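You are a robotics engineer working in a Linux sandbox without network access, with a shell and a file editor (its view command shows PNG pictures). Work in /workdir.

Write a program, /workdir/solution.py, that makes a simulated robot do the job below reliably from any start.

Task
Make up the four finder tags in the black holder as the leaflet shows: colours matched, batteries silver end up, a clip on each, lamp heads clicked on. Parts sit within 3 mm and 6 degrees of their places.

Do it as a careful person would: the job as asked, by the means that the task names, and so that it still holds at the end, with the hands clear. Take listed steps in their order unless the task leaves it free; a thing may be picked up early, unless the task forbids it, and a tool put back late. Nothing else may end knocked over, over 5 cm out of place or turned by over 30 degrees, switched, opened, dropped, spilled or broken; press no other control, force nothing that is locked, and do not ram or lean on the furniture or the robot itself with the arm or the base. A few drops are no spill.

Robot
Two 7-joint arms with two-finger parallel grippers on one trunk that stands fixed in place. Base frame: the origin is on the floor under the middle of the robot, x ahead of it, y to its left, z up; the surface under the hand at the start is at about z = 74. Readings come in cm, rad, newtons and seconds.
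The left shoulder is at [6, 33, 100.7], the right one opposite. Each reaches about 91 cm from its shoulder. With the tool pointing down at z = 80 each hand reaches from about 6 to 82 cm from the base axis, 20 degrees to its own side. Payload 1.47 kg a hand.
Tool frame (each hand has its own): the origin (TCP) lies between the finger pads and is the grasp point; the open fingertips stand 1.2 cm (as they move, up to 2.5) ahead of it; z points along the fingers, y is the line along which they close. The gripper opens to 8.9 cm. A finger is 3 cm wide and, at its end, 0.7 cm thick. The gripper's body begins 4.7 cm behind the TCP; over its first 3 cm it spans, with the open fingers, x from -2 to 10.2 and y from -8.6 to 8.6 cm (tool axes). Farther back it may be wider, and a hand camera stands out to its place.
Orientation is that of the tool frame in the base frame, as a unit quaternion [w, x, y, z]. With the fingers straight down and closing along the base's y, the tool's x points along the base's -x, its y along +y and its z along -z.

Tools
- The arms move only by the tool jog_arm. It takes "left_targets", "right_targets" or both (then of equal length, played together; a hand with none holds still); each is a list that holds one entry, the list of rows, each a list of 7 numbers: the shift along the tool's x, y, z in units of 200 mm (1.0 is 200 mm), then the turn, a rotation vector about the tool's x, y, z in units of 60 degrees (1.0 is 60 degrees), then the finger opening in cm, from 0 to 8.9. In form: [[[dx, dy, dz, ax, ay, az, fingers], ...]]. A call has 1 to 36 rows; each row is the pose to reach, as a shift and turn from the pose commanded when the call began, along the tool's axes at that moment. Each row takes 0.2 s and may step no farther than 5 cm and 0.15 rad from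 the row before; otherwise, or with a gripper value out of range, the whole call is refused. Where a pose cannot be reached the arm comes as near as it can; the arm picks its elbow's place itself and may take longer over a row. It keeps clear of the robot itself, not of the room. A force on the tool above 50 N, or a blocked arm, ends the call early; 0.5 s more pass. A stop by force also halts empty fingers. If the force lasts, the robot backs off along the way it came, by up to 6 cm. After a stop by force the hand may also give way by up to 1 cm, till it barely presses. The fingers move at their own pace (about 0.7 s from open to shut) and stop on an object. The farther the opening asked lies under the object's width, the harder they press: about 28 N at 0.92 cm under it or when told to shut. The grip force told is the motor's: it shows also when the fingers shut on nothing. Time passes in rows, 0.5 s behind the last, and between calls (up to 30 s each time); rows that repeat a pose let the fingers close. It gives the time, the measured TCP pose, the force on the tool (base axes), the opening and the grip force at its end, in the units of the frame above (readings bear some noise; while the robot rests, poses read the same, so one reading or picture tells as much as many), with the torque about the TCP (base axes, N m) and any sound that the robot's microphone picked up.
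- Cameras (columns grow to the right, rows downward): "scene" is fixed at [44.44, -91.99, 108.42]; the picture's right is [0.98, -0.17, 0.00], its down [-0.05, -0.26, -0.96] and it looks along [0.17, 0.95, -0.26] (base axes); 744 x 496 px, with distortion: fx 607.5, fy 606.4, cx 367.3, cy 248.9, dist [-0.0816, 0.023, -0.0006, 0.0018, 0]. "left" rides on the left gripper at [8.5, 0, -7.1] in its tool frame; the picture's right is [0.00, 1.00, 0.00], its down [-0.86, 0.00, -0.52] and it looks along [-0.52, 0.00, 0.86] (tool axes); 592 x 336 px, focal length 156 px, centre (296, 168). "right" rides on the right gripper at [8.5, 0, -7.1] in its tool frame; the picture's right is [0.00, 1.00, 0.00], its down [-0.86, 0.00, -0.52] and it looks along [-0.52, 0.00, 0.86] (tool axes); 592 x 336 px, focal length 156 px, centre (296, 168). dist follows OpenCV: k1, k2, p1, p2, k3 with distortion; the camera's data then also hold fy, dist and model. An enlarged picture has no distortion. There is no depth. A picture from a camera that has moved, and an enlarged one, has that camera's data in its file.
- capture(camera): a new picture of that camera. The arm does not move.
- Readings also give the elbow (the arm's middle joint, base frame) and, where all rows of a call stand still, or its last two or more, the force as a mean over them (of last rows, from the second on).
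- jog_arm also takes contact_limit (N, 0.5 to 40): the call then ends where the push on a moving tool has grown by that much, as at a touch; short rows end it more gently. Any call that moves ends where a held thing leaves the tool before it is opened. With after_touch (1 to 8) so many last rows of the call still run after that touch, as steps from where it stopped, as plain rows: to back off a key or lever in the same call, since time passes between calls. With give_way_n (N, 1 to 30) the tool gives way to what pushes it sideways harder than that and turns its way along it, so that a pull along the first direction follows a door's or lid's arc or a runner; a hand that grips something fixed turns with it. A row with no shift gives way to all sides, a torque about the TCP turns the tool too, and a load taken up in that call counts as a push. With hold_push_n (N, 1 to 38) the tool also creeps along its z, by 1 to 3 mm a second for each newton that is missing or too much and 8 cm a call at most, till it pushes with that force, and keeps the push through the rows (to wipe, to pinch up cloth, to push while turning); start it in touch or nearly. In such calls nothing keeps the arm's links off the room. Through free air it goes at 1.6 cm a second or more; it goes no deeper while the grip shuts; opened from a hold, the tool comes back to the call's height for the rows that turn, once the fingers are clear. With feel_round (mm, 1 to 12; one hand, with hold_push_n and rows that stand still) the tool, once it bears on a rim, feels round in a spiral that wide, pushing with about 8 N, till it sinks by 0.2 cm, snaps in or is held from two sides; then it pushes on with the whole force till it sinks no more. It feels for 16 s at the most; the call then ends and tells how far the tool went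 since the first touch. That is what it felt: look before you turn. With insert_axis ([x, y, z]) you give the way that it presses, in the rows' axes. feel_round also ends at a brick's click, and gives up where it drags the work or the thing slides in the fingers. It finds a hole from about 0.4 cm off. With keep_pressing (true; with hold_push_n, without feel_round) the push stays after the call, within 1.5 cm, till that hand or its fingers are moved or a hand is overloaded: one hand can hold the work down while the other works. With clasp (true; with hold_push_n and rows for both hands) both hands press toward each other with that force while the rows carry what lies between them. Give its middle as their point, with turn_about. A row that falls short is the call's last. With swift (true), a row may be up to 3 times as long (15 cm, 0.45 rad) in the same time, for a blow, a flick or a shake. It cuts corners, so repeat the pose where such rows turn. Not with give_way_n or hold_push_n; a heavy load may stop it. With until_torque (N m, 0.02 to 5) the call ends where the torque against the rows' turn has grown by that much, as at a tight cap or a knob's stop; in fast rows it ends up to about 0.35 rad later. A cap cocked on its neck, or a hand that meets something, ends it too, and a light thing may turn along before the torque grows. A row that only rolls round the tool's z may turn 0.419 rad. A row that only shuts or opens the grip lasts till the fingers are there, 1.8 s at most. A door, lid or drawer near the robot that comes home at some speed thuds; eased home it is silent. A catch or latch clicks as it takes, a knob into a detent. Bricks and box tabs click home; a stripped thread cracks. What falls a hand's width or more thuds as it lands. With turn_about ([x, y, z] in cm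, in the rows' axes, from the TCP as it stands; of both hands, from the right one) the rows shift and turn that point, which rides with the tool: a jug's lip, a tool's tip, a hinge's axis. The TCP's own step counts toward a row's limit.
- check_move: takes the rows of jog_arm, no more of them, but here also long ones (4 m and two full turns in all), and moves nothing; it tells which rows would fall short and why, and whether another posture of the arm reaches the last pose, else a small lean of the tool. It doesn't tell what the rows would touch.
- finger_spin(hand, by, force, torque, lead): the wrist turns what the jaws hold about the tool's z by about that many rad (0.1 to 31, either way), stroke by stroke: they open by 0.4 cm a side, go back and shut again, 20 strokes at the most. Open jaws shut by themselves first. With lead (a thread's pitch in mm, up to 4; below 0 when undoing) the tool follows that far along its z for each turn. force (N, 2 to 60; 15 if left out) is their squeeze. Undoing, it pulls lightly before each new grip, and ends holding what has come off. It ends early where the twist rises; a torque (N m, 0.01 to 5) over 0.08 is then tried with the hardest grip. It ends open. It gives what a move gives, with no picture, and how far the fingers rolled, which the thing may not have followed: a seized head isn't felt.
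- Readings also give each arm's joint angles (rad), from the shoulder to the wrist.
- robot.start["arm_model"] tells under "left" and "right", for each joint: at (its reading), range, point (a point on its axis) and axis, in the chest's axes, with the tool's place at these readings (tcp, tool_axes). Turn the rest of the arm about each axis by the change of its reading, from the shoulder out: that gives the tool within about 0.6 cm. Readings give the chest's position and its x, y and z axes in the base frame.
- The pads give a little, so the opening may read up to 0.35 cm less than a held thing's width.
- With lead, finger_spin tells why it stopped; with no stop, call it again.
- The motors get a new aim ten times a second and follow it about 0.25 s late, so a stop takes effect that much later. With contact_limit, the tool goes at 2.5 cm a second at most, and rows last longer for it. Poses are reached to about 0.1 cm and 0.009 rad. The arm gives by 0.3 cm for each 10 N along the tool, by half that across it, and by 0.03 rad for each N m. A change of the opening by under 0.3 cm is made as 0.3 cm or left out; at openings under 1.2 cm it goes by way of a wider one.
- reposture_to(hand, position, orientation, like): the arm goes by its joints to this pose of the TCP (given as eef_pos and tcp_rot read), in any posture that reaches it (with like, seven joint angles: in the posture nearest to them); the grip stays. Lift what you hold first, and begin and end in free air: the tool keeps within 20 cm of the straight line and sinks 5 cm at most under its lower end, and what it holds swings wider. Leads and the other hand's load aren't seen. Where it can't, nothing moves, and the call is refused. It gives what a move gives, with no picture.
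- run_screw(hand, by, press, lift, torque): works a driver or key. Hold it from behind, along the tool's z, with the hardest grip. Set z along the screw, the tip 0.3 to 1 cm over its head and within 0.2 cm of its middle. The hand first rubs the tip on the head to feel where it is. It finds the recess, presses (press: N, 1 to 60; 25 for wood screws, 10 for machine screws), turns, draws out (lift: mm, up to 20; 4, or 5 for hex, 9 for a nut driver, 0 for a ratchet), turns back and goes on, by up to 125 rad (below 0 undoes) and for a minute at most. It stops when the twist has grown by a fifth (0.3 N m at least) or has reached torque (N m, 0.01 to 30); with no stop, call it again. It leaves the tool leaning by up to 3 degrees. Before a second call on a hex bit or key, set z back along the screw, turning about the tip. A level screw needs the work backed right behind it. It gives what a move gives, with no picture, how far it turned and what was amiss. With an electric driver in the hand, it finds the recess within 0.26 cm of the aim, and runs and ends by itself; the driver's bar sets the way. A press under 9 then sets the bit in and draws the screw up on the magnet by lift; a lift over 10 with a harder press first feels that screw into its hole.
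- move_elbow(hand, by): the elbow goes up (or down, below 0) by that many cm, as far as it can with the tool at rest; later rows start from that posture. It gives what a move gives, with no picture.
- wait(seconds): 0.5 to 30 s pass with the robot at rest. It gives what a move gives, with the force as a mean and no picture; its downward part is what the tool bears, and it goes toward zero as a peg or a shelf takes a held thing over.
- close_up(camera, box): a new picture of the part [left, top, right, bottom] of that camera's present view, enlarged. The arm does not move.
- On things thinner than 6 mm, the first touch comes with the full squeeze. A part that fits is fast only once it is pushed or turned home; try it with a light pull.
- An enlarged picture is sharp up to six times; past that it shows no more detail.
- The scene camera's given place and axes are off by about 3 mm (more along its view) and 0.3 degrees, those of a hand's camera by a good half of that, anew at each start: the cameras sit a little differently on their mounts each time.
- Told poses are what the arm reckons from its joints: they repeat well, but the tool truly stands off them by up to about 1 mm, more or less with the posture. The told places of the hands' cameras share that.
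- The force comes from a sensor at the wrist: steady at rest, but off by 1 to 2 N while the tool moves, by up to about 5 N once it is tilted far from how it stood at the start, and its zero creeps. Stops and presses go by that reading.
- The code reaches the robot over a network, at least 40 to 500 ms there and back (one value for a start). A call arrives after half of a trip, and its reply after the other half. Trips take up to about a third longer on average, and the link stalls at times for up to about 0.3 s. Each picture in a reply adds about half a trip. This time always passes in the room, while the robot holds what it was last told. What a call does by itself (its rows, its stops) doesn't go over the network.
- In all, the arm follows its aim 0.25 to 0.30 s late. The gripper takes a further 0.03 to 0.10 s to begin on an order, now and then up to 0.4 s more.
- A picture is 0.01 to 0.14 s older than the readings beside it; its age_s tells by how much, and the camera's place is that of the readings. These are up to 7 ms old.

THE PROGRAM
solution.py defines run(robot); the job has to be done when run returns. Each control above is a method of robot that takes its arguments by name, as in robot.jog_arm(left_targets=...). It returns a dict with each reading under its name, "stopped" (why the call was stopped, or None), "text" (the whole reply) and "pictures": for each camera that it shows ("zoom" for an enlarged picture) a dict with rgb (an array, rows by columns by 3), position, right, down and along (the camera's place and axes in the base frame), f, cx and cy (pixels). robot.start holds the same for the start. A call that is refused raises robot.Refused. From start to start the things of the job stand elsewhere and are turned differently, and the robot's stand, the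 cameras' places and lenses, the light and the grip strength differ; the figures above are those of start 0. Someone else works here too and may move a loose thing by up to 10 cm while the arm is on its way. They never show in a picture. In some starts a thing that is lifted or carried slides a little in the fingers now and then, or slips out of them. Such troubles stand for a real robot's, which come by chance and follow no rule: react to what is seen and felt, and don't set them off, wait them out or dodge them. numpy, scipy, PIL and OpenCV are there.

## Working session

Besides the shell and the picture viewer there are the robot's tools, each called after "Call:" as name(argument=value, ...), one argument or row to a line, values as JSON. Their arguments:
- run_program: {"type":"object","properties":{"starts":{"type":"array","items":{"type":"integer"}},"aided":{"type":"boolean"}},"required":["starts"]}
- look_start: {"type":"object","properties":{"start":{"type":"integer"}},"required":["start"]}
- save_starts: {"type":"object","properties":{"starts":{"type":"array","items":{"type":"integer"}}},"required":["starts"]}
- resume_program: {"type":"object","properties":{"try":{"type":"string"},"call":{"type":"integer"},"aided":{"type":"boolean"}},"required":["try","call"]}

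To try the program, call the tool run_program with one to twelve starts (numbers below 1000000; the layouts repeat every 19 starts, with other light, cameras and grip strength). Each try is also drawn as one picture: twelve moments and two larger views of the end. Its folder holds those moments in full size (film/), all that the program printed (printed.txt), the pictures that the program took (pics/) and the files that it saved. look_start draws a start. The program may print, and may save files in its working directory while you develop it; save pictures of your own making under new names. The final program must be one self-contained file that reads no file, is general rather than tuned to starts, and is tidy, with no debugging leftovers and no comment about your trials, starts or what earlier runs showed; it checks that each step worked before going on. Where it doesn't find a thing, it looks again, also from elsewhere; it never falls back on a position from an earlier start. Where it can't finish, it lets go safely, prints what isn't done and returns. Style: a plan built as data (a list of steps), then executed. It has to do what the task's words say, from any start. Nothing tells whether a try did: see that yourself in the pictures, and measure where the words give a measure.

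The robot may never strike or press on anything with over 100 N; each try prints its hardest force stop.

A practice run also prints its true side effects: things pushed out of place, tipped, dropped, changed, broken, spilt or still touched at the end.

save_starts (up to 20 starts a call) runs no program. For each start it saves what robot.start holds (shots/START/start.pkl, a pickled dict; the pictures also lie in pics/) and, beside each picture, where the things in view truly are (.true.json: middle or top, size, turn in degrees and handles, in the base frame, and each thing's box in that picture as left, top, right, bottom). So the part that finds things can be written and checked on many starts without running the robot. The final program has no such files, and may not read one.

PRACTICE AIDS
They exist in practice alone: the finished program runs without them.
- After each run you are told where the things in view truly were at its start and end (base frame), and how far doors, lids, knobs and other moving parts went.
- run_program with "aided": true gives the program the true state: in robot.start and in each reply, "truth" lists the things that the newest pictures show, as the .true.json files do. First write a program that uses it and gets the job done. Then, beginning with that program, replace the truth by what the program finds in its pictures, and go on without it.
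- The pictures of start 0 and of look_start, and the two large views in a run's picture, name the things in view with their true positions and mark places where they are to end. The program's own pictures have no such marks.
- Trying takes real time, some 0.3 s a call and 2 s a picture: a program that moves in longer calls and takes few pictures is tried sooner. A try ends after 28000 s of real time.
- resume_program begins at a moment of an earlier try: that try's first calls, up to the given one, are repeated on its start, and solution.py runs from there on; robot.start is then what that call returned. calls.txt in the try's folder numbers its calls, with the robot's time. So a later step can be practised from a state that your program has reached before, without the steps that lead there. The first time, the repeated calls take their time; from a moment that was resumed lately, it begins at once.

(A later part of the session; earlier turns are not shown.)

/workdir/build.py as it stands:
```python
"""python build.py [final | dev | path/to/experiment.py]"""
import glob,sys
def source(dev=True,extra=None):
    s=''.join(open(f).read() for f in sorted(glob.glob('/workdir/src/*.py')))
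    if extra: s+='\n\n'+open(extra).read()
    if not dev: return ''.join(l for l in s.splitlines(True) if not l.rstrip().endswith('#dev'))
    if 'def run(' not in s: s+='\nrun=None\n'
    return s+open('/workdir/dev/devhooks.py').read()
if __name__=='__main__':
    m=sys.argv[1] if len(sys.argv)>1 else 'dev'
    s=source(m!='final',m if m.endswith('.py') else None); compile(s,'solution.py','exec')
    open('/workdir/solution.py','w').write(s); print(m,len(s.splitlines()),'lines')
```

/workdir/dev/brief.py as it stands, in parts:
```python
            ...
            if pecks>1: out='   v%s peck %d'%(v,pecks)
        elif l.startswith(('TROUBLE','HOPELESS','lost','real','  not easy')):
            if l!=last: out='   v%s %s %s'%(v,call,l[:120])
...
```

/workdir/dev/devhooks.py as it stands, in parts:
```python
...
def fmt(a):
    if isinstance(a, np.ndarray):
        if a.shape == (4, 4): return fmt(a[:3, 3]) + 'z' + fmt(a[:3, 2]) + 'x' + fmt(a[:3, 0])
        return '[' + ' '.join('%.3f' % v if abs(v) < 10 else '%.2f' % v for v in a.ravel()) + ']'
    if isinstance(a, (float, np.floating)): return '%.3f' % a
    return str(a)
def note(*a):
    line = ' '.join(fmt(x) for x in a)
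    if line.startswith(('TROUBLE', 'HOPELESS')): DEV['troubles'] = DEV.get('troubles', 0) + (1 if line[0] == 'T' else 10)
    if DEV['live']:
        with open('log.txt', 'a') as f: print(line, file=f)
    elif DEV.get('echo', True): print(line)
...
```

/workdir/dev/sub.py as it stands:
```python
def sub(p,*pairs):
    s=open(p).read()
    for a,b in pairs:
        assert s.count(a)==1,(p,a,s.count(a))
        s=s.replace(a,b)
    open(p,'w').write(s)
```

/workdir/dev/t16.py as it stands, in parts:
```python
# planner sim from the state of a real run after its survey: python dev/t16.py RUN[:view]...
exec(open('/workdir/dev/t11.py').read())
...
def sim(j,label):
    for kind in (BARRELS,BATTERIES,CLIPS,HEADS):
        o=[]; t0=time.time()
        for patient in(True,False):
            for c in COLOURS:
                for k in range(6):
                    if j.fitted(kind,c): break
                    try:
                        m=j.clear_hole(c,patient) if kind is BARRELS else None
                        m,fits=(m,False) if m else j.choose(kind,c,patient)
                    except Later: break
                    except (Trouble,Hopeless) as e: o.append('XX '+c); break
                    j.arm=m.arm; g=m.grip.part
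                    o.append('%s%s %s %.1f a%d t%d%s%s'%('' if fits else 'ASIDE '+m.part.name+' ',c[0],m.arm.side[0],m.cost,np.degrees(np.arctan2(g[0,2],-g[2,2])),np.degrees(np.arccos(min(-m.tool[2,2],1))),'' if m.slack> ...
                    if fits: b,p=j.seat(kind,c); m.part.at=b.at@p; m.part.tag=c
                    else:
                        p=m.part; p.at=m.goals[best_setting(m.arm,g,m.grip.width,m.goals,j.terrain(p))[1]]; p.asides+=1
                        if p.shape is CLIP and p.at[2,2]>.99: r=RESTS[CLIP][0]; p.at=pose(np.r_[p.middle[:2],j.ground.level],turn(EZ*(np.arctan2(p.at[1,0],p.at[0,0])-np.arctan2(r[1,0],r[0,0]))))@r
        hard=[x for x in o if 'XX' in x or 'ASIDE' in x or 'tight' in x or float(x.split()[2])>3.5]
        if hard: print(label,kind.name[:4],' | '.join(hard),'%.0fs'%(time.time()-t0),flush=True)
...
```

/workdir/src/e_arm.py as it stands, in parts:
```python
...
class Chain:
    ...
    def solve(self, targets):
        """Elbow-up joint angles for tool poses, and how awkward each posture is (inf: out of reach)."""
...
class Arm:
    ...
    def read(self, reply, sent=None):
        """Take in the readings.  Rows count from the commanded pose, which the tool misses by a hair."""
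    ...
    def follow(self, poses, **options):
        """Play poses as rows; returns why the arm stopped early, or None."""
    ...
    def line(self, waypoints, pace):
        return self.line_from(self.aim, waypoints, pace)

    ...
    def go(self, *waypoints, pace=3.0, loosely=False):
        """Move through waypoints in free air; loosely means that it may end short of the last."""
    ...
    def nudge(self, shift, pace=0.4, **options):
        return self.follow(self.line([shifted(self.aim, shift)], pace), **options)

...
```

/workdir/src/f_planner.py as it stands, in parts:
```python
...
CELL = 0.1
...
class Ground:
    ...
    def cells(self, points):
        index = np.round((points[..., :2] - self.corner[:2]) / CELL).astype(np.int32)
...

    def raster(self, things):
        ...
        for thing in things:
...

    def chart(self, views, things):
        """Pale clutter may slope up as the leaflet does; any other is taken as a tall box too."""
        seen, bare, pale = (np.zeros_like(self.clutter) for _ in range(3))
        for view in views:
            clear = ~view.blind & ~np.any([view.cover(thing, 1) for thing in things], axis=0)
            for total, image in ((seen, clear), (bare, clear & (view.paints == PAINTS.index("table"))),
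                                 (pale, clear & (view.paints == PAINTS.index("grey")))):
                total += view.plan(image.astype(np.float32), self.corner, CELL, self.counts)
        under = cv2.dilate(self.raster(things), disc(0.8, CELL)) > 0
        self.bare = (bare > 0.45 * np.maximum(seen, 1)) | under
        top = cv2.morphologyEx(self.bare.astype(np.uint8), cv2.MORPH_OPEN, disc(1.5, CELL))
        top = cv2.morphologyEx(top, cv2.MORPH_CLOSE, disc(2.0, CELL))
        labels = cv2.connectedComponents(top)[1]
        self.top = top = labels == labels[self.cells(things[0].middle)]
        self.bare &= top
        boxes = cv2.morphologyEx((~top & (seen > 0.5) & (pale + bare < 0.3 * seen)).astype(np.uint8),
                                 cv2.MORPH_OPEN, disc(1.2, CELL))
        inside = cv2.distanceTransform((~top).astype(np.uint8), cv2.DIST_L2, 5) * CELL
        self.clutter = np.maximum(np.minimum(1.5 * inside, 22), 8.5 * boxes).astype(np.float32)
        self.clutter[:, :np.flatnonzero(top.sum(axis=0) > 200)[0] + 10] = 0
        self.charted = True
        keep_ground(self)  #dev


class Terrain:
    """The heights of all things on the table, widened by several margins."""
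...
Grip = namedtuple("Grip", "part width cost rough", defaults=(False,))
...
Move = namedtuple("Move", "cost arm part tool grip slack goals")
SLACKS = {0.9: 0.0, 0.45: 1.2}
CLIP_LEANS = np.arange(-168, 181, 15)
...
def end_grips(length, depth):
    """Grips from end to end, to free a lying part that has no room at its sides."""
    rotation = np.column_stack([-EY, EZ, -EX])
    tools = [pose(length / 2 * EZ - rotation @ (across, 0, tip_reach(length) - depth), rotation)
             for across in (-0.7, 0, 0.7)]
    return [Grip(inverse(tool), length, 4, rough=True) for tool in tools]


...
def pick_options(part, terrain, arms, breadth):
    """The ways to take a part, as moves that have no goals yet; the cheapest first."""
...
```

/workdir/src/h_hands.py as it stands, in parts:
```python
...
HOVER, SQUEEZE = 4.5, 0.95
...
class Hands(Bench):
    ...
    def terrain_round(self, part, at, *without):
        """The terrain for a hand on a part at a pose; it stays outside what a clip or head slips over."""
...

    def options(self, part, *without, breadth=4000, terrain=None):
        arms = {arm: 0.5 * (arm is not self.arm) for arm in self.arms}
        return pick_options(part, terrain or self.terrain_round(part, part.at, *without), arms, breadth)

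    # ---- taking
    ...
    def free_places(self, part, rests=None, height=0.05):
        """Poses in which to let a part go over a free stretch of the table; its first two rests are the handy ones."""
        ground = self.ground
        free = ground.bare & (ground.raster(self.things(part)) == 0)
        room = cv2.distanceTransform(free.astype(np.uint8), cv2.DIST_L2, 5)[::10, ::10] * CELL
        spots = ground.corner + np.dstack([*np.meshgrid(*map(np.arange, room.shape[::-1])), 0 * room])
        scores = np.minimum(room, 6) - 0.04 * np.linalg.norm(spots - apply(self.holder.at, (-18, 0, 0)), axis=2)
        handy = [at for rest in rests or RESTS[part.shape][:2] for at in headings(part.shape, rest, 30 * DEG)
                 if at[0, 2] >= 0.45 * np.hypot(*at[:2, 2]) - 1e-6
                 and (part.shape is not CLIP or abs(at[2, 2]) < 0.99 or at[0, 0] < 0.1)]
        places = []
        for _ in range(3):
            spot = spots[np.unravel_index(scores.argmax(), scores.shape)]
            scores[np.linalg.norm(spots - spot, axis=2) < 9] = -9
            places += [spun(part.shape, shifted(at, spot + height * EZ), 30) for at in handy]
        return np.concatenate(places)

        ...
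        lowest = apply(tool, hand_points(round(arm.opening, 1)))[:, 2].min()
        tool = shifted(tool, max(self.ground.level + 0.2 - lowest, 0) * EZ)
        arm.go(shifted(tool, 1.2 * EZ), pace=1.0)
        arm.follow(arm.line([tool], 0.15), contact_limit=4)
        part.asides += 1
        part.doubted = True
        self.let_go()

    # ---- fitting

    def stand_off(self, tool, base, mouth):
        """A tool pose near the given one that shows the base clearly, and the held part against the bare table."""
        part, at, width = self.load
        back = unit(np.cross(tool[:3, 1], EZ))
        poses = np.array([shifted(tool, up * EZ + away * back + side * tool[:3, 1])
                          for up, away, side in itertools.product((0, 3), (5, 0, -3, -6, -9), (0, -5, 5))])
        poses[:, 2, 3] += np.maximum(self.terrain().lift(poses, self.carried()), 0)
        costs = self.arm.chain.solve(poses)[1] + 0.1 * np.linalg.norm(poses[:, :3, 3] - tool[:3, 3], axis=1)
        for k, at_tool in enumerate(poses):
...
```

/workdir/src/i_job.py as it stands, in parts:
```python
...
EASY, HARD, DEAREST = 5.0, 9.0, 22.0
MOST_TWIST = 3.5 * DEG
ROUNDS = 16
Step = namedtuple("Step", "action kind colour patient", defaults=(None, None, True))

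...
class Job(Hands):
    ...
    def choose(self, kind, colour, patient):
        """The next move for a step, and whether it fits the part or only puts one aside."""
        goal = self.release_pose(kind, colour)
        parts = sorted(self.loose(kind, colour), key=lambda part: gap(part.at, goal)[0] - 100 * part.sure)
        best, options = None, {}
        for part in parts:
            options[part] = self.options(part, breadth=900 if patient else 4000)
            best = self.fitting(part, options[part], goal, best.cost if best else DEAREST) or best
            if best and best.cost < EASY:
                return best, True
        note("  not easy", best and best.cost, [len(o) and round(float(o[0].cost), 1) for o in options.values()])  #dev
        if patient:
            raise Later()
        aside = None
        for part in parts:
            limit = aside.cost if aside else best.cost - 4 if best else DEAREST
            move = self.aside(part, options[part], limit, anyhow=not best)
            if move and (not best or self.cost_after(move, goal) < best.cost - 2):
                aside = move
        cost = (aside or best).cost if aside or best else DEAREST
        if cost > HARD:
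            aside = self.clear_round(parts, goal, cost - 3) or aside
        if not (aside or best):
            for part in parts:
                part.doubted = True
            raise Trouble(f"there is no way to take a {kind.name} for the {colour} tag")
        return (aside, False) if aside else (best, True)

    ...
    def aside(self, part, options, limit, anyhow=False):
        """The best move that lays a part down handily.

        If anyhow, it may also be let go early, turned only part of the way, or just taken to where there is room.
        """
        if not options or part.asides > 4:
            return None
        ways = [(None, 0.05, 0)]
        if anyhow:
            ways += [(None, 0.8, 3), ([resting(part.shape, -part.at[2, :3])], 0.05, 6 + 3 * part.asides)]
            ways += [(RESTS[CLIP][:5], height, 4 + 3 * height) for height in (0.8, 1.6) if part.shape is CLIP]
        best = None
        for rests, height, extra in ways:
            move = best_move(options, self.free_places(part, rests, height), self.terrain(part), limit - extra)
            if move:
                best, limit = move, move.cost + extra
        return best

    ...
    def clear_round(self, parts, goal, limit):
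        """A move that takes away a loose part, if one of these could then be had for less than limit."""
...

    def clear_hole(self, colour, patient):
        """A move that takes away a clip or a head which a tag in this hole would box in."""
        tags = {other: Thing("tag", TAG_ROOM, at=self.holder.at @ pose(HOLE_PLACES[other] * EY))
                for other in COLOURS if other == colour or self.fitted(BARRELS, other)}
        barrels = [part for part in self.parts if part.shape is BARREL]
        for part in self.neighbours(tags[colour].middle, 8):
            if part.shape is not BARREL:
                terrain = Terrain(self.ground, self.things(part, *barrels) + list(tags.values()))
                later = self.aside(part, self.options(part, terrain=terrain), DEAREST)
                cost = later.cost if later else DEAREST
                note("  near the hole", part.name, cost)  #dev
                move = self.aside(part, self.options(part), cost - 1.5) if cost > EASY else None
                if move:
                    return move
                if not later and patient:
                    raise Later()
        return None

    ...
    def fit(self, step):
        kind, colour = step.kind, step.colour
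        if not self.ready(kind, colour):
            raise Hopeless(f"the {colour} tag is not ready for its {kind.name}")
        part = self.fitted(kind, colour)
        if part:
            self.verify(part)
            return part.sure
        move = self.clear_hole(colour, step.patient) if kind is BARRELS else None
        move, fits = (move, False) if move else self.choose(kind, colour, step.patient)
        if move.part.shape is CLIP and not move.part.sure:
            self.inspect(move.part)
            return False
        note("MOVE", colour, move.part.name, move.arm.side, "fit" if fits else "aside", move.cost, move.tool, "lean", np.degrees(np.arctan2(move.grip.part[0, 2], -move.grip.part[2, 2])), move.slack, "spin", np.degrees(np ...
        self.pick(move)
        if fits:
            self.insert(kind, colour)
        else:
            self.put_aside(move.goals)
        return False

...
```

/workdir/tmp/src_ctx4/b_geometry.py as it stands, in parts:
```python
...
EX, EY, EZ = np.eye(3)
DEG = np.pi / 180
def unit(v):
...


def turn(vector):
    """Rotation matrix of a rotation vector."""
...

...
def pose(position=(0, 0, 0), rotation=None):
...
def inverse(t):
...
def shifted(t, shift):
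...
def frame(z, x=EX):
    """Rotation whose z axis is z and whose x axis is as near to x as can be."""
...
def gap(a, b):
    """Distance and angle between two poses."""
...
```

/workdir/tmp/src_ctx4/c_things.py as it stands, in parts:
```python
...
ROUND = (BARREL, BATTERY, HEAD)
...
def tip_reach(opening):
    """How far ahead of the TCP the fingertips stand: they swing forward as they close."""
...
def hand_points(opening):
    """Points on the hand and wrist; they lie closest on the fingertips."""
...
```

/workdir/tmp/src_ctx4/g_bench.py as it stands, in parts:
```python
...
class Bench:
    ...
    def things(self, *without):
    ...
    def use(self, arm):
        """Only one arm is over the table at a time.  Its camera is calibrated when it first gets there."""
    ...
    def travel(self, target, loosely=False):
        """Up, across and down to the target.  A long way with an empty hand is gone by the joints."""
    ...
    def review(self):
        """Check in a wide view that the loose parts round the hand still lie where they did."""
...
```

```bash
cd /workdir; cat > tmp/p.py <<'E'
exec(open('dev/sub.py').read())
sub('src/f_planner.py',
("""    def chart(self, views, things):
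""","""    def room(self, things):
        \"\"\"For each cell, how far it is from these things and from all that is not bare table.\"\"\"
        free = self.bare & (self.raster(things) == 0)
        return cv2.distanceTransform(free.astype(np.uint8), cv2.DIST_L2, 5) * CELL

    def chart(self, views, things):
"""),
("""SLACKS = {""","""Push = namedtuple("Push", "cost arm part tool shift")
SLACKS = {"""),
("for across in (-0.7, 0, 0.7)]\n    return [Grip(inverse(tool), length","for across in (-1.15, -0.6, 0, 0.6, 1.15)]\n    return [Grip(inverse(tool), length"))
open('src/f_planner.py','a').write('''

def slideways(part, others, ground):
    """The shifts by which a part can be slid to where there is more room, each with its cost."""
    heights, room, points = ground.raster(others), ground.room(others), part.points
    lengths = np.arange(0, 8.1, 0.5)
    for way in map(heading, np.arange(0, 360, 15) * DEG):
        swept = points + lengths[:, None, None] * way
        hits = np.sum(heights[ground.cells(swept)] > swept[..., 2] - ground.level + 0.1, axis=1)
        rooms = np.minimum(room[ground.cells(swept)].min(axis=1), 2.2)
        costs = np.where(np.minimum.accumulate(hits <= hits[0]), 2 * (2.2 - rooms) + 0.2 * lengths, np.inf)
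        rolling = 6 * np.linalg.norm(np.cross(way, part.at[:3, 2])) if part.shape in ROUND else 0
        if rooms[costs.argmin()] > rooms[0] + 0.6:
            yield lengths[costs.argmin()] * way, costs.min() + rolling


def best_push(part, others, ground, arms):
    """The cheapest way to push a part into the open with the shut fingertips, or None."""
    pushes, level = [], ground.level + 0.25 + tip_reach(0)
    for shift, cost in slideways(part, others, ground):
        way = unit(shift)
        rear = np.min((part.points - part.middle) @ way)
        for quarter, side, space in itertools.product(range(4), (0, 0.35, -0.35, 0.7, -0.7), (0.3, 1.0)):
            half_depth, half_width = (0.72, 1.6) if quarter % 2 else (1.6, 0.72)
            spot = part.middle + (rear - half_depth - space) * way + side * half_width * np.cross(EZ, way)
            tool = pose(np.r_[spot[:2], level], turn(EZ * quarter * 90 * DEG) @ frame(-EZ, way))
            pushes.append(Push(cost + 2 * abs(side) + 1 / half_width, None, part, tool, shift + space * way))
    if not pushes:
        return None
    before, beside = Terrain(ground, others + [part]), Terrain(ground, others)
    starts = np.array([push.tool for push in pushes])
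    costs = np.array([push.cost for push in pushes]) + before.cost(starts, hand_points(0))
    for share in np.linspace(0.2, 1, 5):
        ends = np.array([shifted(push.tool, share * push.shift) for push in pushes])
        costs += 0.4 * beside.cost(ends, hand_points(0))
    totals = np.array([costs + extra + np.maximum(arm.chain.solve(starts + pose(5 * EZ) - np.eye(4))[1],
                                                  arm.chain.solve(ends)[1]) for arm, extra in arms.items()])
    side, best = np.unravel_index(totals.argmin(), totals.shape)
    return pushes[best]._replace(cost=totals.min(), arm=list(arms)[side]) if np.isfinite(totals.min()) else None
''')
sub('src/h_hands.py',
("""    def options(self, part, *without, breadth=4000, terrain=None):
        arms = {arm: 0.5 * (arm is not self.arm) for arm in self.arms}
        return pick_options(part, terrain or self.terrain_round(part, part.at, *without), arms, breadth)
""","""    def arm_costs(self):
        return {arm: 0.5 * (arm is not self.arm) for arm in self.arms}

    def options(self, part, *without, breadth=4000, terrain=None):
        return pick_options(part, terrain or self.terrain_round(part, part.at, *without), self.arm_costs(), breadth)
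"""),
("""        free = ground.bare & (ground.raster(self.things(part)) == 0)
        room = cv2.distanceTransform(free.astype(np.uint8), cv2.DIST_L2, 5)[::10, ::10] * CELL
""","""        room = ground.room(self.things(part))[::10, ::10]
"""),
("""    # ---- fitting

""","""    def push(self, move):
        \"\"\"Slide a part that the fingers can't get round into the open.\"\"\"
        arm, part = move.arm, move.part
        self.use(arm)
        arm.width = 0
        self.travel(shifted(move.tool, HOVER * EZ))
        self.review()
        part.asides += 1
        part.sure, part.doubted = False, True
        arm.follow(arm.line([move.tool], 0.3), contact_limit=4)
        if gap(arm.tool, move.tool)[0] < 0.5:
            arm.nudge(move.shift, 0.25, contact_limit=5)
            part.at = shifted(part.at, (arm.tool - move.tool)[:3, 3] * (1, 1, 0) - 0.5 * unit(move.shift))
            arm.nudge(-0.6 * unit(move.shift))
        arm.go(shifted(arm.tool, 6 * EZ), pace=1.2, loosely=True)

    # ---- fitting

"""))
sub('src/i_job.py',
("""        cost = (aside or best).cost if aside or best else DEAREST
        if cost > HARD:
            aside = self.clear_round(parts, goal, cost - 3) or aside
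""","""        cost = (aside or best).cost if aside or best else DEAREST
        if cost > HARD:
            aside = self.clear_round(parts, goal, cost - 3) or self.push_free(parts, cost - HARD) or aside
"""),
("""    def clear_hole(self""","""    def push_free(self, parts, limit):
        \"\"\"A push that brings one of these parts into the open, if it costs less than limit.\"\"\"
        pushes = [best_push(part, self.things(part), self.ground, self.arm_costs())
                  for part in parts if part.asides < MOST_ASIDES]
        return min((push for push in pushes if push and push.cost < limit), key=lambda push: push.cost, default=None)

    def clear_hole(self"""),
("part.asides > 4:","part.asides >= MOST_ASIDES:"),
("ROUNDS = 16\n","MOST_ASIDES, ROUNDS = 7, 24\n"),
("""        note("MOVE", colour""","""        if isinstance(move, Push):
            note("PUSH", colour, move.part.name, move.arm.side, move.cost, move.tool, move.shift)  #dev
            self.push(move)
            return False
        note("MOVE", colour"""))
sub('dev/t16.py',("""                    j.arm=m.arm; g=m.grip.part
""","""                    j.arm=m.arm
                    if isinstance(m,Push):
                        o.append('ASIDE PUSH %s %.1f %s'%(m.arm.side[0],m.cost,fmt(m.shift))); m.part.at=shifted(m.part.at,m.shift-.5*unit(m.shift)); m.part.asides+=1; continue
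                    g=m.grip.part
"""))
sub('dev/brief.py',("('TROUBLE','HOPELESS','lost'","('PUSH','TROUBLE','HOPELESS','lost'"))
E
python tmp/p.py; export OMP_NUM_THREADS=1; (python dev/t16.py 020_start35:122 017_start29:116 017_start29:122 > tmp/o1.txt 2>&1 &  python dev/t16.py 020_start35:14 020_start30:123 > tmp/o2.txt 2>&1; wait); cat tmp/o1.txt tmp/o2.txt; grep -n 'view 122' -B1 runs/020_start35/log.txt | cut -c1-60
```

```text
020_start35:122 clip ASIDE PUSH l 9.2 [-1.631 -6.085 0.000] | b l 4.6 a42 t0 2s
020_start35:122 lamp r l 4.4 a70 t21 | y r 4.6 a80 t11 | g r 4.1 a70 t21 | b l 4.6 a80 t11 3s
017_start29:116 clip ASIDE clip b r 14.3 a-93 t11 rough | ASIDE clip b r 4.0 a180 t3 rough | b r 7.2 a57 t33 9s
017_start29:116 lamp r r 3.6 a80 t11 | g l 4.2 a80 t11 | y r 5.7 a59 t31 | b r 5.4 a80 t11 8s
017_start29:122 clip ASIDE clip b r 11.0 a-93 t19 rough | b r 4.4 a57 t33 7s
017_start29:122 lamp r r 3.6 a80 t11 | g l 4.2 a80 t11 | y r 5.7 a59 t31 | b r 5.4 a80 t11 9s
020_start35:14 clip g l 3.7 a42 t0 | ASIDE PUSH l 9.3 [0.000 8.000 0.000] 6s
020_start35:14 lamp r l 4.4 a70 t21 | y r 4.5 a80 t11 | g r 4.4 a70 t21 | b l 4.4 a80 t11 3s
020_start30:123 clip XX blue 3s
020_start30:123 lamp r r 4.9 a80 t11 | b r 3.7 a59 t32 | ASIDE yellow lamp head y r 1.7 a90 t1 | y r 3.9 a59 t31 | ASIDE green lamp head g r 2.8 a90 t2 | g r 3.9 a59 t31 13s
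557-   #339 jog l 16  t 486.100 [42.5, 18.44, 87.82] w 3.380
558:   view 122 f 678
```

```bash
cd /workdir && ls && wc -l src/*.py && python build.py dev && wc -l solution.py
```

```text
build.py
dev
pics
runs
shots
solution.py
src
start0
tmp
    13 src/a_head.py
   212 src/b_geometry.py
   180 src/c_things.py
   431 src/d_vision.py
   187 src/e_arm.py
   315 src/f_planner.py
   306 src/g_bench.py
   325 src/h_hands.py
   340 src/i_job.py
  2309 total
dev 2382 lines
2382 solution.py
```

```bash
cd /workdir && cat src/a_head.py src/b_geometry.py src/c_things.py
```

```text
"""Make up the four finder tags in the black holder: barrel, battery, clip and lamp head.

Lengths are in cm, angles in rad, forces in N.  A pose is a 4 x 4 matrix.
"""
import contextlib
import functools
import itertools
from collections import namedtuple

import cv2
import numpy as np
from scipy.spatial.transform import Rotation


# ---------------------------------------------------------------- poses

EX, EY, EZ = np.eye(3)
DEG = np.pi / 180


def unit(v):
    v = np.asarray(v, float)
    return v / np.maximum(np.linalg.norm(v, axis=-1, keepdims=True), 1e-12)


def turn(vector):
    """Rotation matrix of a rotation vector."""
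    return cv2.Rodrigues(np.asarray(vector, float).reshape(3, 1))[0]


def turn_vector(matrix):
    return Rotation.from_matrix(matrix).as_rotvec()


def angle_between(a, b):
    return float(np.arccos(np.clip(unit(a) @ unit(b), -1, 1)))


def pose(position=(0, 0, 0), rotation=None):
    t = np.eye(4)
    t[:3, 3] = position
    if rotation is not None:
        t[:3, :3] = rotation
    return t


def inverse(t):
    return pose(-t[:3, :3].T @ t[:3, 3], t[:3, :3].T)


def apply(t, points):
    return np.asarray(points, float) @ t[:3, :3].T + t[:3, 3]


def shifted(t, shift):
    return pose(t[:3, 3] + shift, t[:3, :3])


def turned_about(t, point, vector):
    r = turn(vector)
    return pose(point + r @ (t[:3, 3] - point), r @ t[:3, :3])


def frame(z, x=EX):
    """Rotation whose z axis is z and whose x axis is as near to x as can be."""
    z = unit(z)
    y = np.cross(z, x)
    y = unit(y if np.linalg.norm(y) > 1e-6 else np.cross(z, np.roll(x, 1)))
    return np.column_stack([np.cross(y, z), y, z])


def heading(angle):
    return np.array([np.cos(angle), np.sin(angle), 0.0])


def gap(a, b):
    """Distance and angle between two poses."""
    cosine = (np.trace(a[:3, :3].T @ b[:3, :3]) - 1) / 2
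    return float(np.linalg.norm(a[:3, 3] - b[:3, 3])), float(np.arccos(np.clip(cosine, -1, 1)))


def between(a, b, share):
    step = turn_vector(a[:3, :3].T @ b[:3, :3])
    return pose(a[:3, 3] + share * (b[:3, 3] - a[:3, 3]), a[:3, :3] @ turn(share * step))


# ---------------------------------------------------------------- solids

def line_samples(a, b, spacing):
    count = max(2, int(np.linalg.norm(b - a) / spacing + 0.37))
    return a + np.outer((np.arange(count) + 0.5) / count, b - a), np.tile(unit(b - a), (count, 1))


def circle_samples(centre, radius, spacing):
    count = max(12, int(2 * np.pi * radius / spacing + 0.37))
    angles = (np.arange(count) + 0.5) * 2 * np.pi / count
    outward = np.column_stack([np.cos(angles), np.sin(angles), np.zeros(count)])
    return centre + radius * outward, np.cross(EZ, outward)


def joined(pieces):
    return tuple(np.concatenate(column) for column in zip(*pieces))


class Lathe:
    """A solid of revolution about z.  The profile runs anticlockwise in (radius, z).

    rims names the corners that show as circles, walls the stretches that show as outlines.
    """

    def __init__(self, profile, rims=(), walls=(), at=(0, 0, 0)):
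        self.at = np.array(at, float)
        self.a = np.array(profile, float)
        self.b = np.roll(self.a, -1, axis=0)
        self.rims, self.walls = rims, walls

    def edges(self, eye, spacing):
        pieces = [circle_samples(self.at + self.a[i, 1] * EZ, self.a[i, 0], spacing) for i in self.rims]
        eye = eye - self.at
        for i in self.walls:
            (r0, z0), (r1, z1) = self.a[i], self.b[i]
            cosine = (r0 + (r1 - r0) / (z1 - z0) * (eye[2] - z0)) / max(np.hypot(*eye[:2]), 1e-6)
            if abs(cosine) < 1:
                for side in (-1, 1):
                    out = heading(np.arctan2(eye[1], eye[0]) + side * np.arccos(cosine))
                    ends = [self.at + (r + 0.002) * out + z * EZ for r, z in (self.a[i], self.b[i])]
                    pieces.append(line_samples(*ends, spacing))
        return pieces

    def hit(self, eye, rays):
        """How far along each ray the solid is first met."""
        o = eye - self.at
        (r0, z0), (r1, z1) = self.a.T, self.b.T
        flat = np.abs(z1 - z0) < 1e-6
        dx, dy, dz = (rays[:, k:k + 1] for k in range(3))
        with np.errstate(all="ignore"):
            t = (z0[flat] - o[2]) / dz
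            r = np.hypot(o[0] + t * dx, o[1] + t * dy)
            found = [np.where(((r - r0[flat]) * (r - r1[flat]) < 0) & (t > 0), t, np.inf)]
            r0, z0, r1, z1 = r0[~flat], z0[~flat], r1[~flat], z1[~flat]
            slope = (r1 - r0) / (z1 - z0)
            at_eye = r0 + slope * (o[2] - z0)
            qa = dx ** 2 + dy ** 2 - (slope * dz) ** 2
            qb = o[0] * dx + o[1] * dy - at_eye * slope * dz
            root = np.sqrt(qb ** 2 - qa * (o[0] ** 2 + o[1] ** 2 - at_eye ** 2))
            for t in ((-qb - root) / qa, (-qb + root) / qa):
                z = o[2] + t * dz
                found.append(np.where(((z - z0) * (z - z1) < 0) & (t > 0), t, np.inf))
        return np.hstack(found).min(axis=1)

    def corners(self):
        return np.vstack([circle_samples(self.at + z * EZ, r, 0.5)[0] for r, z in self.a])

    def surface(self, spacing):
        rings = []
        for a, b in zip(self.a, self.b):
            if a[0] or b[0]:
                for share in np.linspace(0, 1, int(np.linalg.norm(b - a) / spacing) + 1, endpoint=False):
                    r, z = a + share * (b - a)
                    rings.append(circle_samples(self.at + z * EZ, r, spacing)[0])
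        return np.vstack(rings)


class Block:
    """A box between two corners.  It shows its edges unless plain."""

    def __init__(self, low, high, plain=False):
        self.low, self.high = np.minimum(low, high).astype(float), np.maximum(low, high).astype(float)
        self.plain = plain

    def corners(self):
        return np.array(list(itertools.product(*zip(self.low, self.high))))

    def edges(self, eye, spacing):
        c = self.corners()
        pairs = [(i, i | bit) for i in range(8) for bit in (1, 2, 4) if not i & bit]
        return [] if self.plain else [line_samples(c[i], c[j], spacing) for i, j in pairs]

    def hit(self, eye, rays):
        with np.errstate(all="ignore"):
            t0, t1 = (self.low - eye) / rays, (self.high - eye) / rays
        near, far = np.minimum(t0, t1).max(axis=1), np.maximum(t0, t1).min(axis=1)
        return np.where((near < far) & (near > 0), near, np.inf)

    def surface(self, spacing):
        axes = [np.linspace(a, b, int((b - a) / spacing) + 2) for a, b in zip(self.low, self.high)]
        grid = np.stack(np.meshgrid(*axes), axis=-1).reshape(-1, 3)
        return grid[np.any((grid == self.low) | (grid == self.high), axis=1)]


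class Shape:
    """Solids, and marks on them: circles (centre, radius) and lines (from, to).

    probes are (paint, points) inside the shape, margins (paint, points) just outside it.
    """

    def __init__(self, solids, circles=(), lines=(), probes=(), margins=(), spacing=0.15):
        self.solids, self.probes, self.margins, self.spacing = solids, probes, margins, spacing
        self.marks = [circle_samples(np.array(c, float), r, spacing) for c, r in circles]
        self.marks += [line_samples(np.array(a, float), np.array(b, float), spacing) for a, b in lines]

    def points(self):
        return np.vstack([solid.surface(0.2) for solid in self.solids])

    def middle(self):
        return (self.points.min(axis=0) + self.points.max(axis=0)) / 2

    def radius(self):
        return np.linalg.norm(self.points - self.middle, axis=1).max()

    def hit(self, eye, rays):
        return np.min([solid.hit(eye, rays) for solid in self.solids], axis=0)

    def edges(self, eye):
        """Points and directions of the edges that the eye sees, in the shape's frame."""
        pieces = [piece for solid in self.solids for piece in solid.edges(eye, self.spacing)]
        slack = np.concatenate([np.full(len(p), 0.04) for p, _ in pieces]
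                               + [np.full(len(p), 0.4) for p, _ in self.marks])
        points, directions = joined(pieces + self.marks)
        distance = np.linalg.norm(points - eye, axis=1)
        seen = self.hit(eye, (points - eye) / distance[:, None]) > distance - slack
        return points[seen], directions[seen]


# ---------------------------------------------------------------- the things of the job

START_LEVEL = 74.0
COLOURS = ("red", "yellow", "green", "blue")
HOLE_PLACES = dict(zip(COLOURS, (9.3, 3.1, -3.1, -9.3)))
ROW_PLACES = (7.8, 2.6, -2.6, -7.8)
HOLDER_TOP, HOLE_FLOOR = 2.58, 0.6
RACK_TOP, RACK_FLOOR = 1.83, 0.5
BARREL_SHOULDER, BARREL_TOP, BARREL_FLOOR = 5.0, 6.4, 2.8
BATTERY_TOP = 4.4
RING_HEIGHT = 0.71
HEAD_TOP = 4.25


def rings(radius, heights, count):
    return np.array([radius * heading(2 * np.pi * (k + 0.5 * i) / count) + z * EZ
                     for i, z in enumerate(heights) for k in range(count)])


def lattice(xs, ys, zs):
    return np.array(list(itertools.product(xs, ys, zs)), float)


def outline(corners):
    return list(zip(corners, corners[1:] + corners[:1]))


HOLDER = Shape(
    [Block((-3.39, -12.14, 0), (3.39, 12.14, HOLDER_TOP))]
    + [Block((-1.2, side * 12.14, 0), (1.2, side * 14.41, 0.25)) for side in (-1, 1)],
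    circles=[((0, y, HOLDER_TOP), 1.29) for y in HOLE_PLACES.values()],
    lines=[line for y in HOLE_PLACES.values() for line in outline(
        [(x, y + dy, HOLDER_TOP + 0.02) for x, dy in ((-3.108, -1.4), (-2.005, -1.4), (-2.005, 1.4), (-3.108, 1.4))])],
    probes=[(colour, lattice([-2.55], y + np.linspace(-1, 1, 5), [HOLDER_TOP])) for colour, y in HOLE_PLACES.items()]
    + [("dark", lattice([-1, 2.8], np.linspace(-11.5, 11.5, 8), [HOLDER_TOP]))],
    spacing=0.3)

RACK = Shape(
    [Block((-1.774, -9.78, 0), (1.774, 9.78, RACK_TOP))],
    circles=[((0, y, RACK_TOP), 0.694) for y in ROW_PLACES],
    probes=[("wood", lattice([-1.3, 1.3], np.linspace(-9.4, 9.4, 12), [RACK_TOP])),
            ("dark", lattice([0], ROW_PLACES, [RACK_TOP, RACK_TOP + 0.5]))],
    margins=[("wood", lattice([-2.6, 2.6], np.linspace(-9, 9, 5), [RACK_TOP])),
             ("wood", lattice([-1, 0, 1], [-10.6, 10.6], [RACK_TOP]))],
    spacing=0.3)

PEG_BOARD = Shape(
    [Block((-2.18, -9.78, 0), (2.18, 9.78, 0.55))]
    + [Lathe([(0, 0.55), (1.025, 0.55), (1.025, 3.5), (0.82, 3.5), (0.82, 4.1), (0.65, 4.3), (0, 4.3)],
             rims=(2, 5), walls=(1, 3), at=(0, y, 0)) for y in ROW_PLACES],
    probes=[("wood", lattice([-1.7, 1.7], np.linspace(-9.4, 9.4, 12), [0.55])),
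            ("wood", lattice([0], ROW_PLACES, [2.0, 3.0, 4.0]))],
    margins=[("wood", lattice([-3.0, 3.0], np.linspace(-9, 9, 5), [0.55])),
             ("wood", lattice([-1, 0, 1], [-10.6, 10.6], [0.55]))],
    spacing=0.3)

BARREL = Shape(
    [Lathe([(0, 0), (1.0, 0), (1.09, 0.1), (1.09, BARREL_SHOULDER), (0.89, BARREL_SHOULDER), (0.89, 6.3),
            (0.82, BARREL_TOP), (0.645, BARREL_TOP), (0.56, 6.2), (0.56, BARREL_FLOOR), (0, BARREL_FLOOR)],
           rims=(2, 3, 6, 7), walls=(2, 4))],
    probes=[("own", rings(0.75, np.linspace(0.3, 4.7, 7), 5)), ("own", rings(0.72, [5.4, 6.1], 5))],
    margins=[("own", rings(1.8, [0.3, 5.0], 8)), ("own", lattice([0], [0], [-0.9, 7.5]))])

BATTERY = Shape(
    [Lathe([(0, 0), (0.5, 0), (0.5, 2.92), (0.5, 4.25), (0.18, 4.25), (0.18, BATTERY_TOP), (0, BATTERY_TOP)],
           rims=(1, 2, 3), walls=(1, 2))],
    probes=[("dark", rings(0.25, np.linspace(0.3, 2.6, 6), 3)), ("silver", rings(0.25, [3.3, 3.75, 3.95, 4.15], 3))],
    margins=[("dark", rings(1.2, [0.5, 2.2], 6)), ("dark", lattice([0], [0], [-0.7, 5.0]))],
    spacing=0.1)

CLIP = Shape(
    [Lathe([(0.93, 0), (1.3, 0), (1.3, RING_HEIGHT), (0.93, RING_HEIGHT)], rims=(0, 1, 2, 3), walls=(1,)),
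     Block((1.33, -0.485, RING_HEIGHT - 3.09), (1.58, 0.485, RING_HEIGHT))],
    probes=[("grey", rings(1.11, [0.2, 0.55], 12)),
            ("grey", lattice([1.45], [-0.25, 0.25], np.linspace(-2.2, 0.4, 8)))],
    margins=[("grey", rings(2.1, [0.35], 10)), ("grey", lattice([1.45], [-1.2, 1.2], [-2.0, -1.2]))],
    spacing=0.12)

HEAD = Shape(
    [Lathe([(0, 1.0), (0.986, 1.0), (0.986, 0), (1.276, 0), (1.276, 1.8), (1.218, 1.8), (1.218, 3.39),
            (0.946, 4.0), (0.45, HEAD_TOP), (0, HEAD_TOP)], rims=(2, 3, 4, 7), walls=(3, 5, 6))],
    probes=[("dark", rings(0.95, [0.25, 0.85, 1.45], 6)), ("own", rings(0.85, [2.2, 2.9, 3.6], 6))],
    margins=[("own", rings(2.0, [2.9], 8)), ("own", lattice([0], [0], [5.0])), ("dark", rings(2.0, [0.8], 8))])

ROUND = (BARREL, BATTERY, HEAD)
TAG_ROOM = Shape([Block((-1.6, -1.35, 0), (1.35, 1.35, HOLE_FLOOR + BARREL_FLOOR + BATTERY_TOP))])


def resting(shape, down):
    """The pose of a shape that lies on a level top at z = 0 with this direction of its own down."""
    rotation = frame(-unit(down)).T
    lowest = (shape.points @ rotation.T)[:, 2].min()
    return pose(np.r_[-(rotation @ shape.middle)[:2], -lowest], rotation)


def headings(shape, rest, step):
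    """A resting pose, turned to every heading that looks different."""
    if shape in ROUND and abs(rest[2, 2]) > 0.999:
        return [rest]
    return [pose(rotation=turn(EZ * angle)) @ rest for angle in np.arange(0, 2 * np.pi, step)]


RESTS = {
    BARREL: [resting(BARREL, down) for down in (-EZ, -EX, EZ)],
    BATTERY: [resting(BATTERY, down) for down in (-EZ, -EX, EZ)],
    HEAD: [resting(HEAD, down) for down in ((-1, 0, 0.03), -EZ)],
    CLIP: [resting(CLIP, down)
           for down in ((-0.674, 0, -0.738), -EZ, (0.574, 0.819, 0), (0.574, -0.819, 0), EX, EZ)]}


class Thing:
    """Something on the table; at is its pose, or None while its place is not known.

    tag is the colour of the tag that a part is fitted to; sure says that it was looked at closely there.
    """

    def __init__(self, name, shape, colour=None, at=None):
        self.name, self.shape, self.colour, self.at = name, shape, colour, at
        self.last_seen = self.tag = None
        self.sure = self.doubted = self.clicked = False
        self.asides = self.mends = 0

    def paint(self, name):
        return self.colour if name == "own" else name

    @property
    def middle(self):
        return apply(self.at, self.shape.middle)

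    @property
    def points(self):
        return apply(self.at, self.shape.points)


# ---------------------------------------------------------------- the hand

WIDEST = 8.9
PAD_HALF_WIDTH, PAD_LENGTH = 1.5, 3.8
MOUNT = pose((8.5, 0, -7.1), np.column_stack([(0, 1, 0), (-0.8563, 0, -0.5165), (-0.5165, 0, 0.8563)]))


def tip_reach(opening):
    """How far ahead of the TCP the fingertips stand: they swing forward as they close."""
    return np.sqrt(5.5 ** 2 - (3.5465 - (8.89 - opening) / 2) ** 2) - 3.004


@functools.lru_cache(maxsize=None)
def hand_shape(opening):
    tip, inner = tip_reach(opening), opening / 2
    knuckle = min(5.2 + 0.52 * opening, 8.6)
    finger = [(1.6, inner, inner + 0.72, 0, 4.2), (0.8, inner, inner + 1.4, 1.05, 4.2),
              (1.6, inner, inner + 1.9, 3.6, 6.0), (1.9, inner, inner + 3.6, 5.2, 7.5), (1.9, 0, knuckle, 6.4, 11.0)]
    solids = [Block((-x, side * y0, tip - near), (x, side * y1, tip - far), plain=True)
              for x, y0, y1, near, far in finger for side in (-1, 1)]
    body = [((-2.3, -5.3, -4.4), (2.3, 5.3, -8)), ((-3.8, -5.3, -8), (3.8, 5.3, -15)),
            ((-5.4, -1.9, -7.8), (-3, 1.9, -12.2)), ((-4.2, -4.2, -15), (4.2, 4.2, -22)),
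            ((-6, -12, -22), (12, 12, -29)), ((7.0, -1.5, -6.2), (10.6, 1.5, -9.8)), ((3.5, -1.0, -8.3), (8, 1.0, -12.5))]
    solids += [Block(low, high, plain=True) for low, high in body]
    return Shape(solids)


@functools.lru_cache(maxsize=None)
def hand_points(opening):
    """Points on the hand and wrist; they lie closest on the fingertips."""
    solids = hand_shape(opening).solids
    spacings = [0.3 if solid.high[2] > 0 else 0.8 if solid.high[2] > -15 else 1.8 for solid in solids]
    return np.vstack([solid.surface(spacing) for solid, spacing in zip(solids, spacings)]).astype(np.float32)


def finger_marks(opening):
    """The crisp edges of the fingertips, by which a hand's camera is calibrated."""
    tip, inner = tip_reach(opening), opening / 2
    lines = [((-1.1, inner, tip - 0.132), (1.1, inner, tip - 0.132)),
             ((-1.478, inner, tip - 0.5), (-1.478, inner, tip - 1.3)),
             ((1.552, inner + 0.7, tip - 0.35), (1.552, inner + 0.7, tip - 1.0)),
             ((1.4, inner + 0.3, tip - 0.035), (1.4, inner + 0.6, tip - 0.035))]
    return Shape([Block((-2.3, -5.3, -4.4), (2.3, 5.3, -8), plain=True)], spacing=0.06,
                 lines=[np.multiply(line, (1, side, 1)) for line in lines for side in (-1, 1)])
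```

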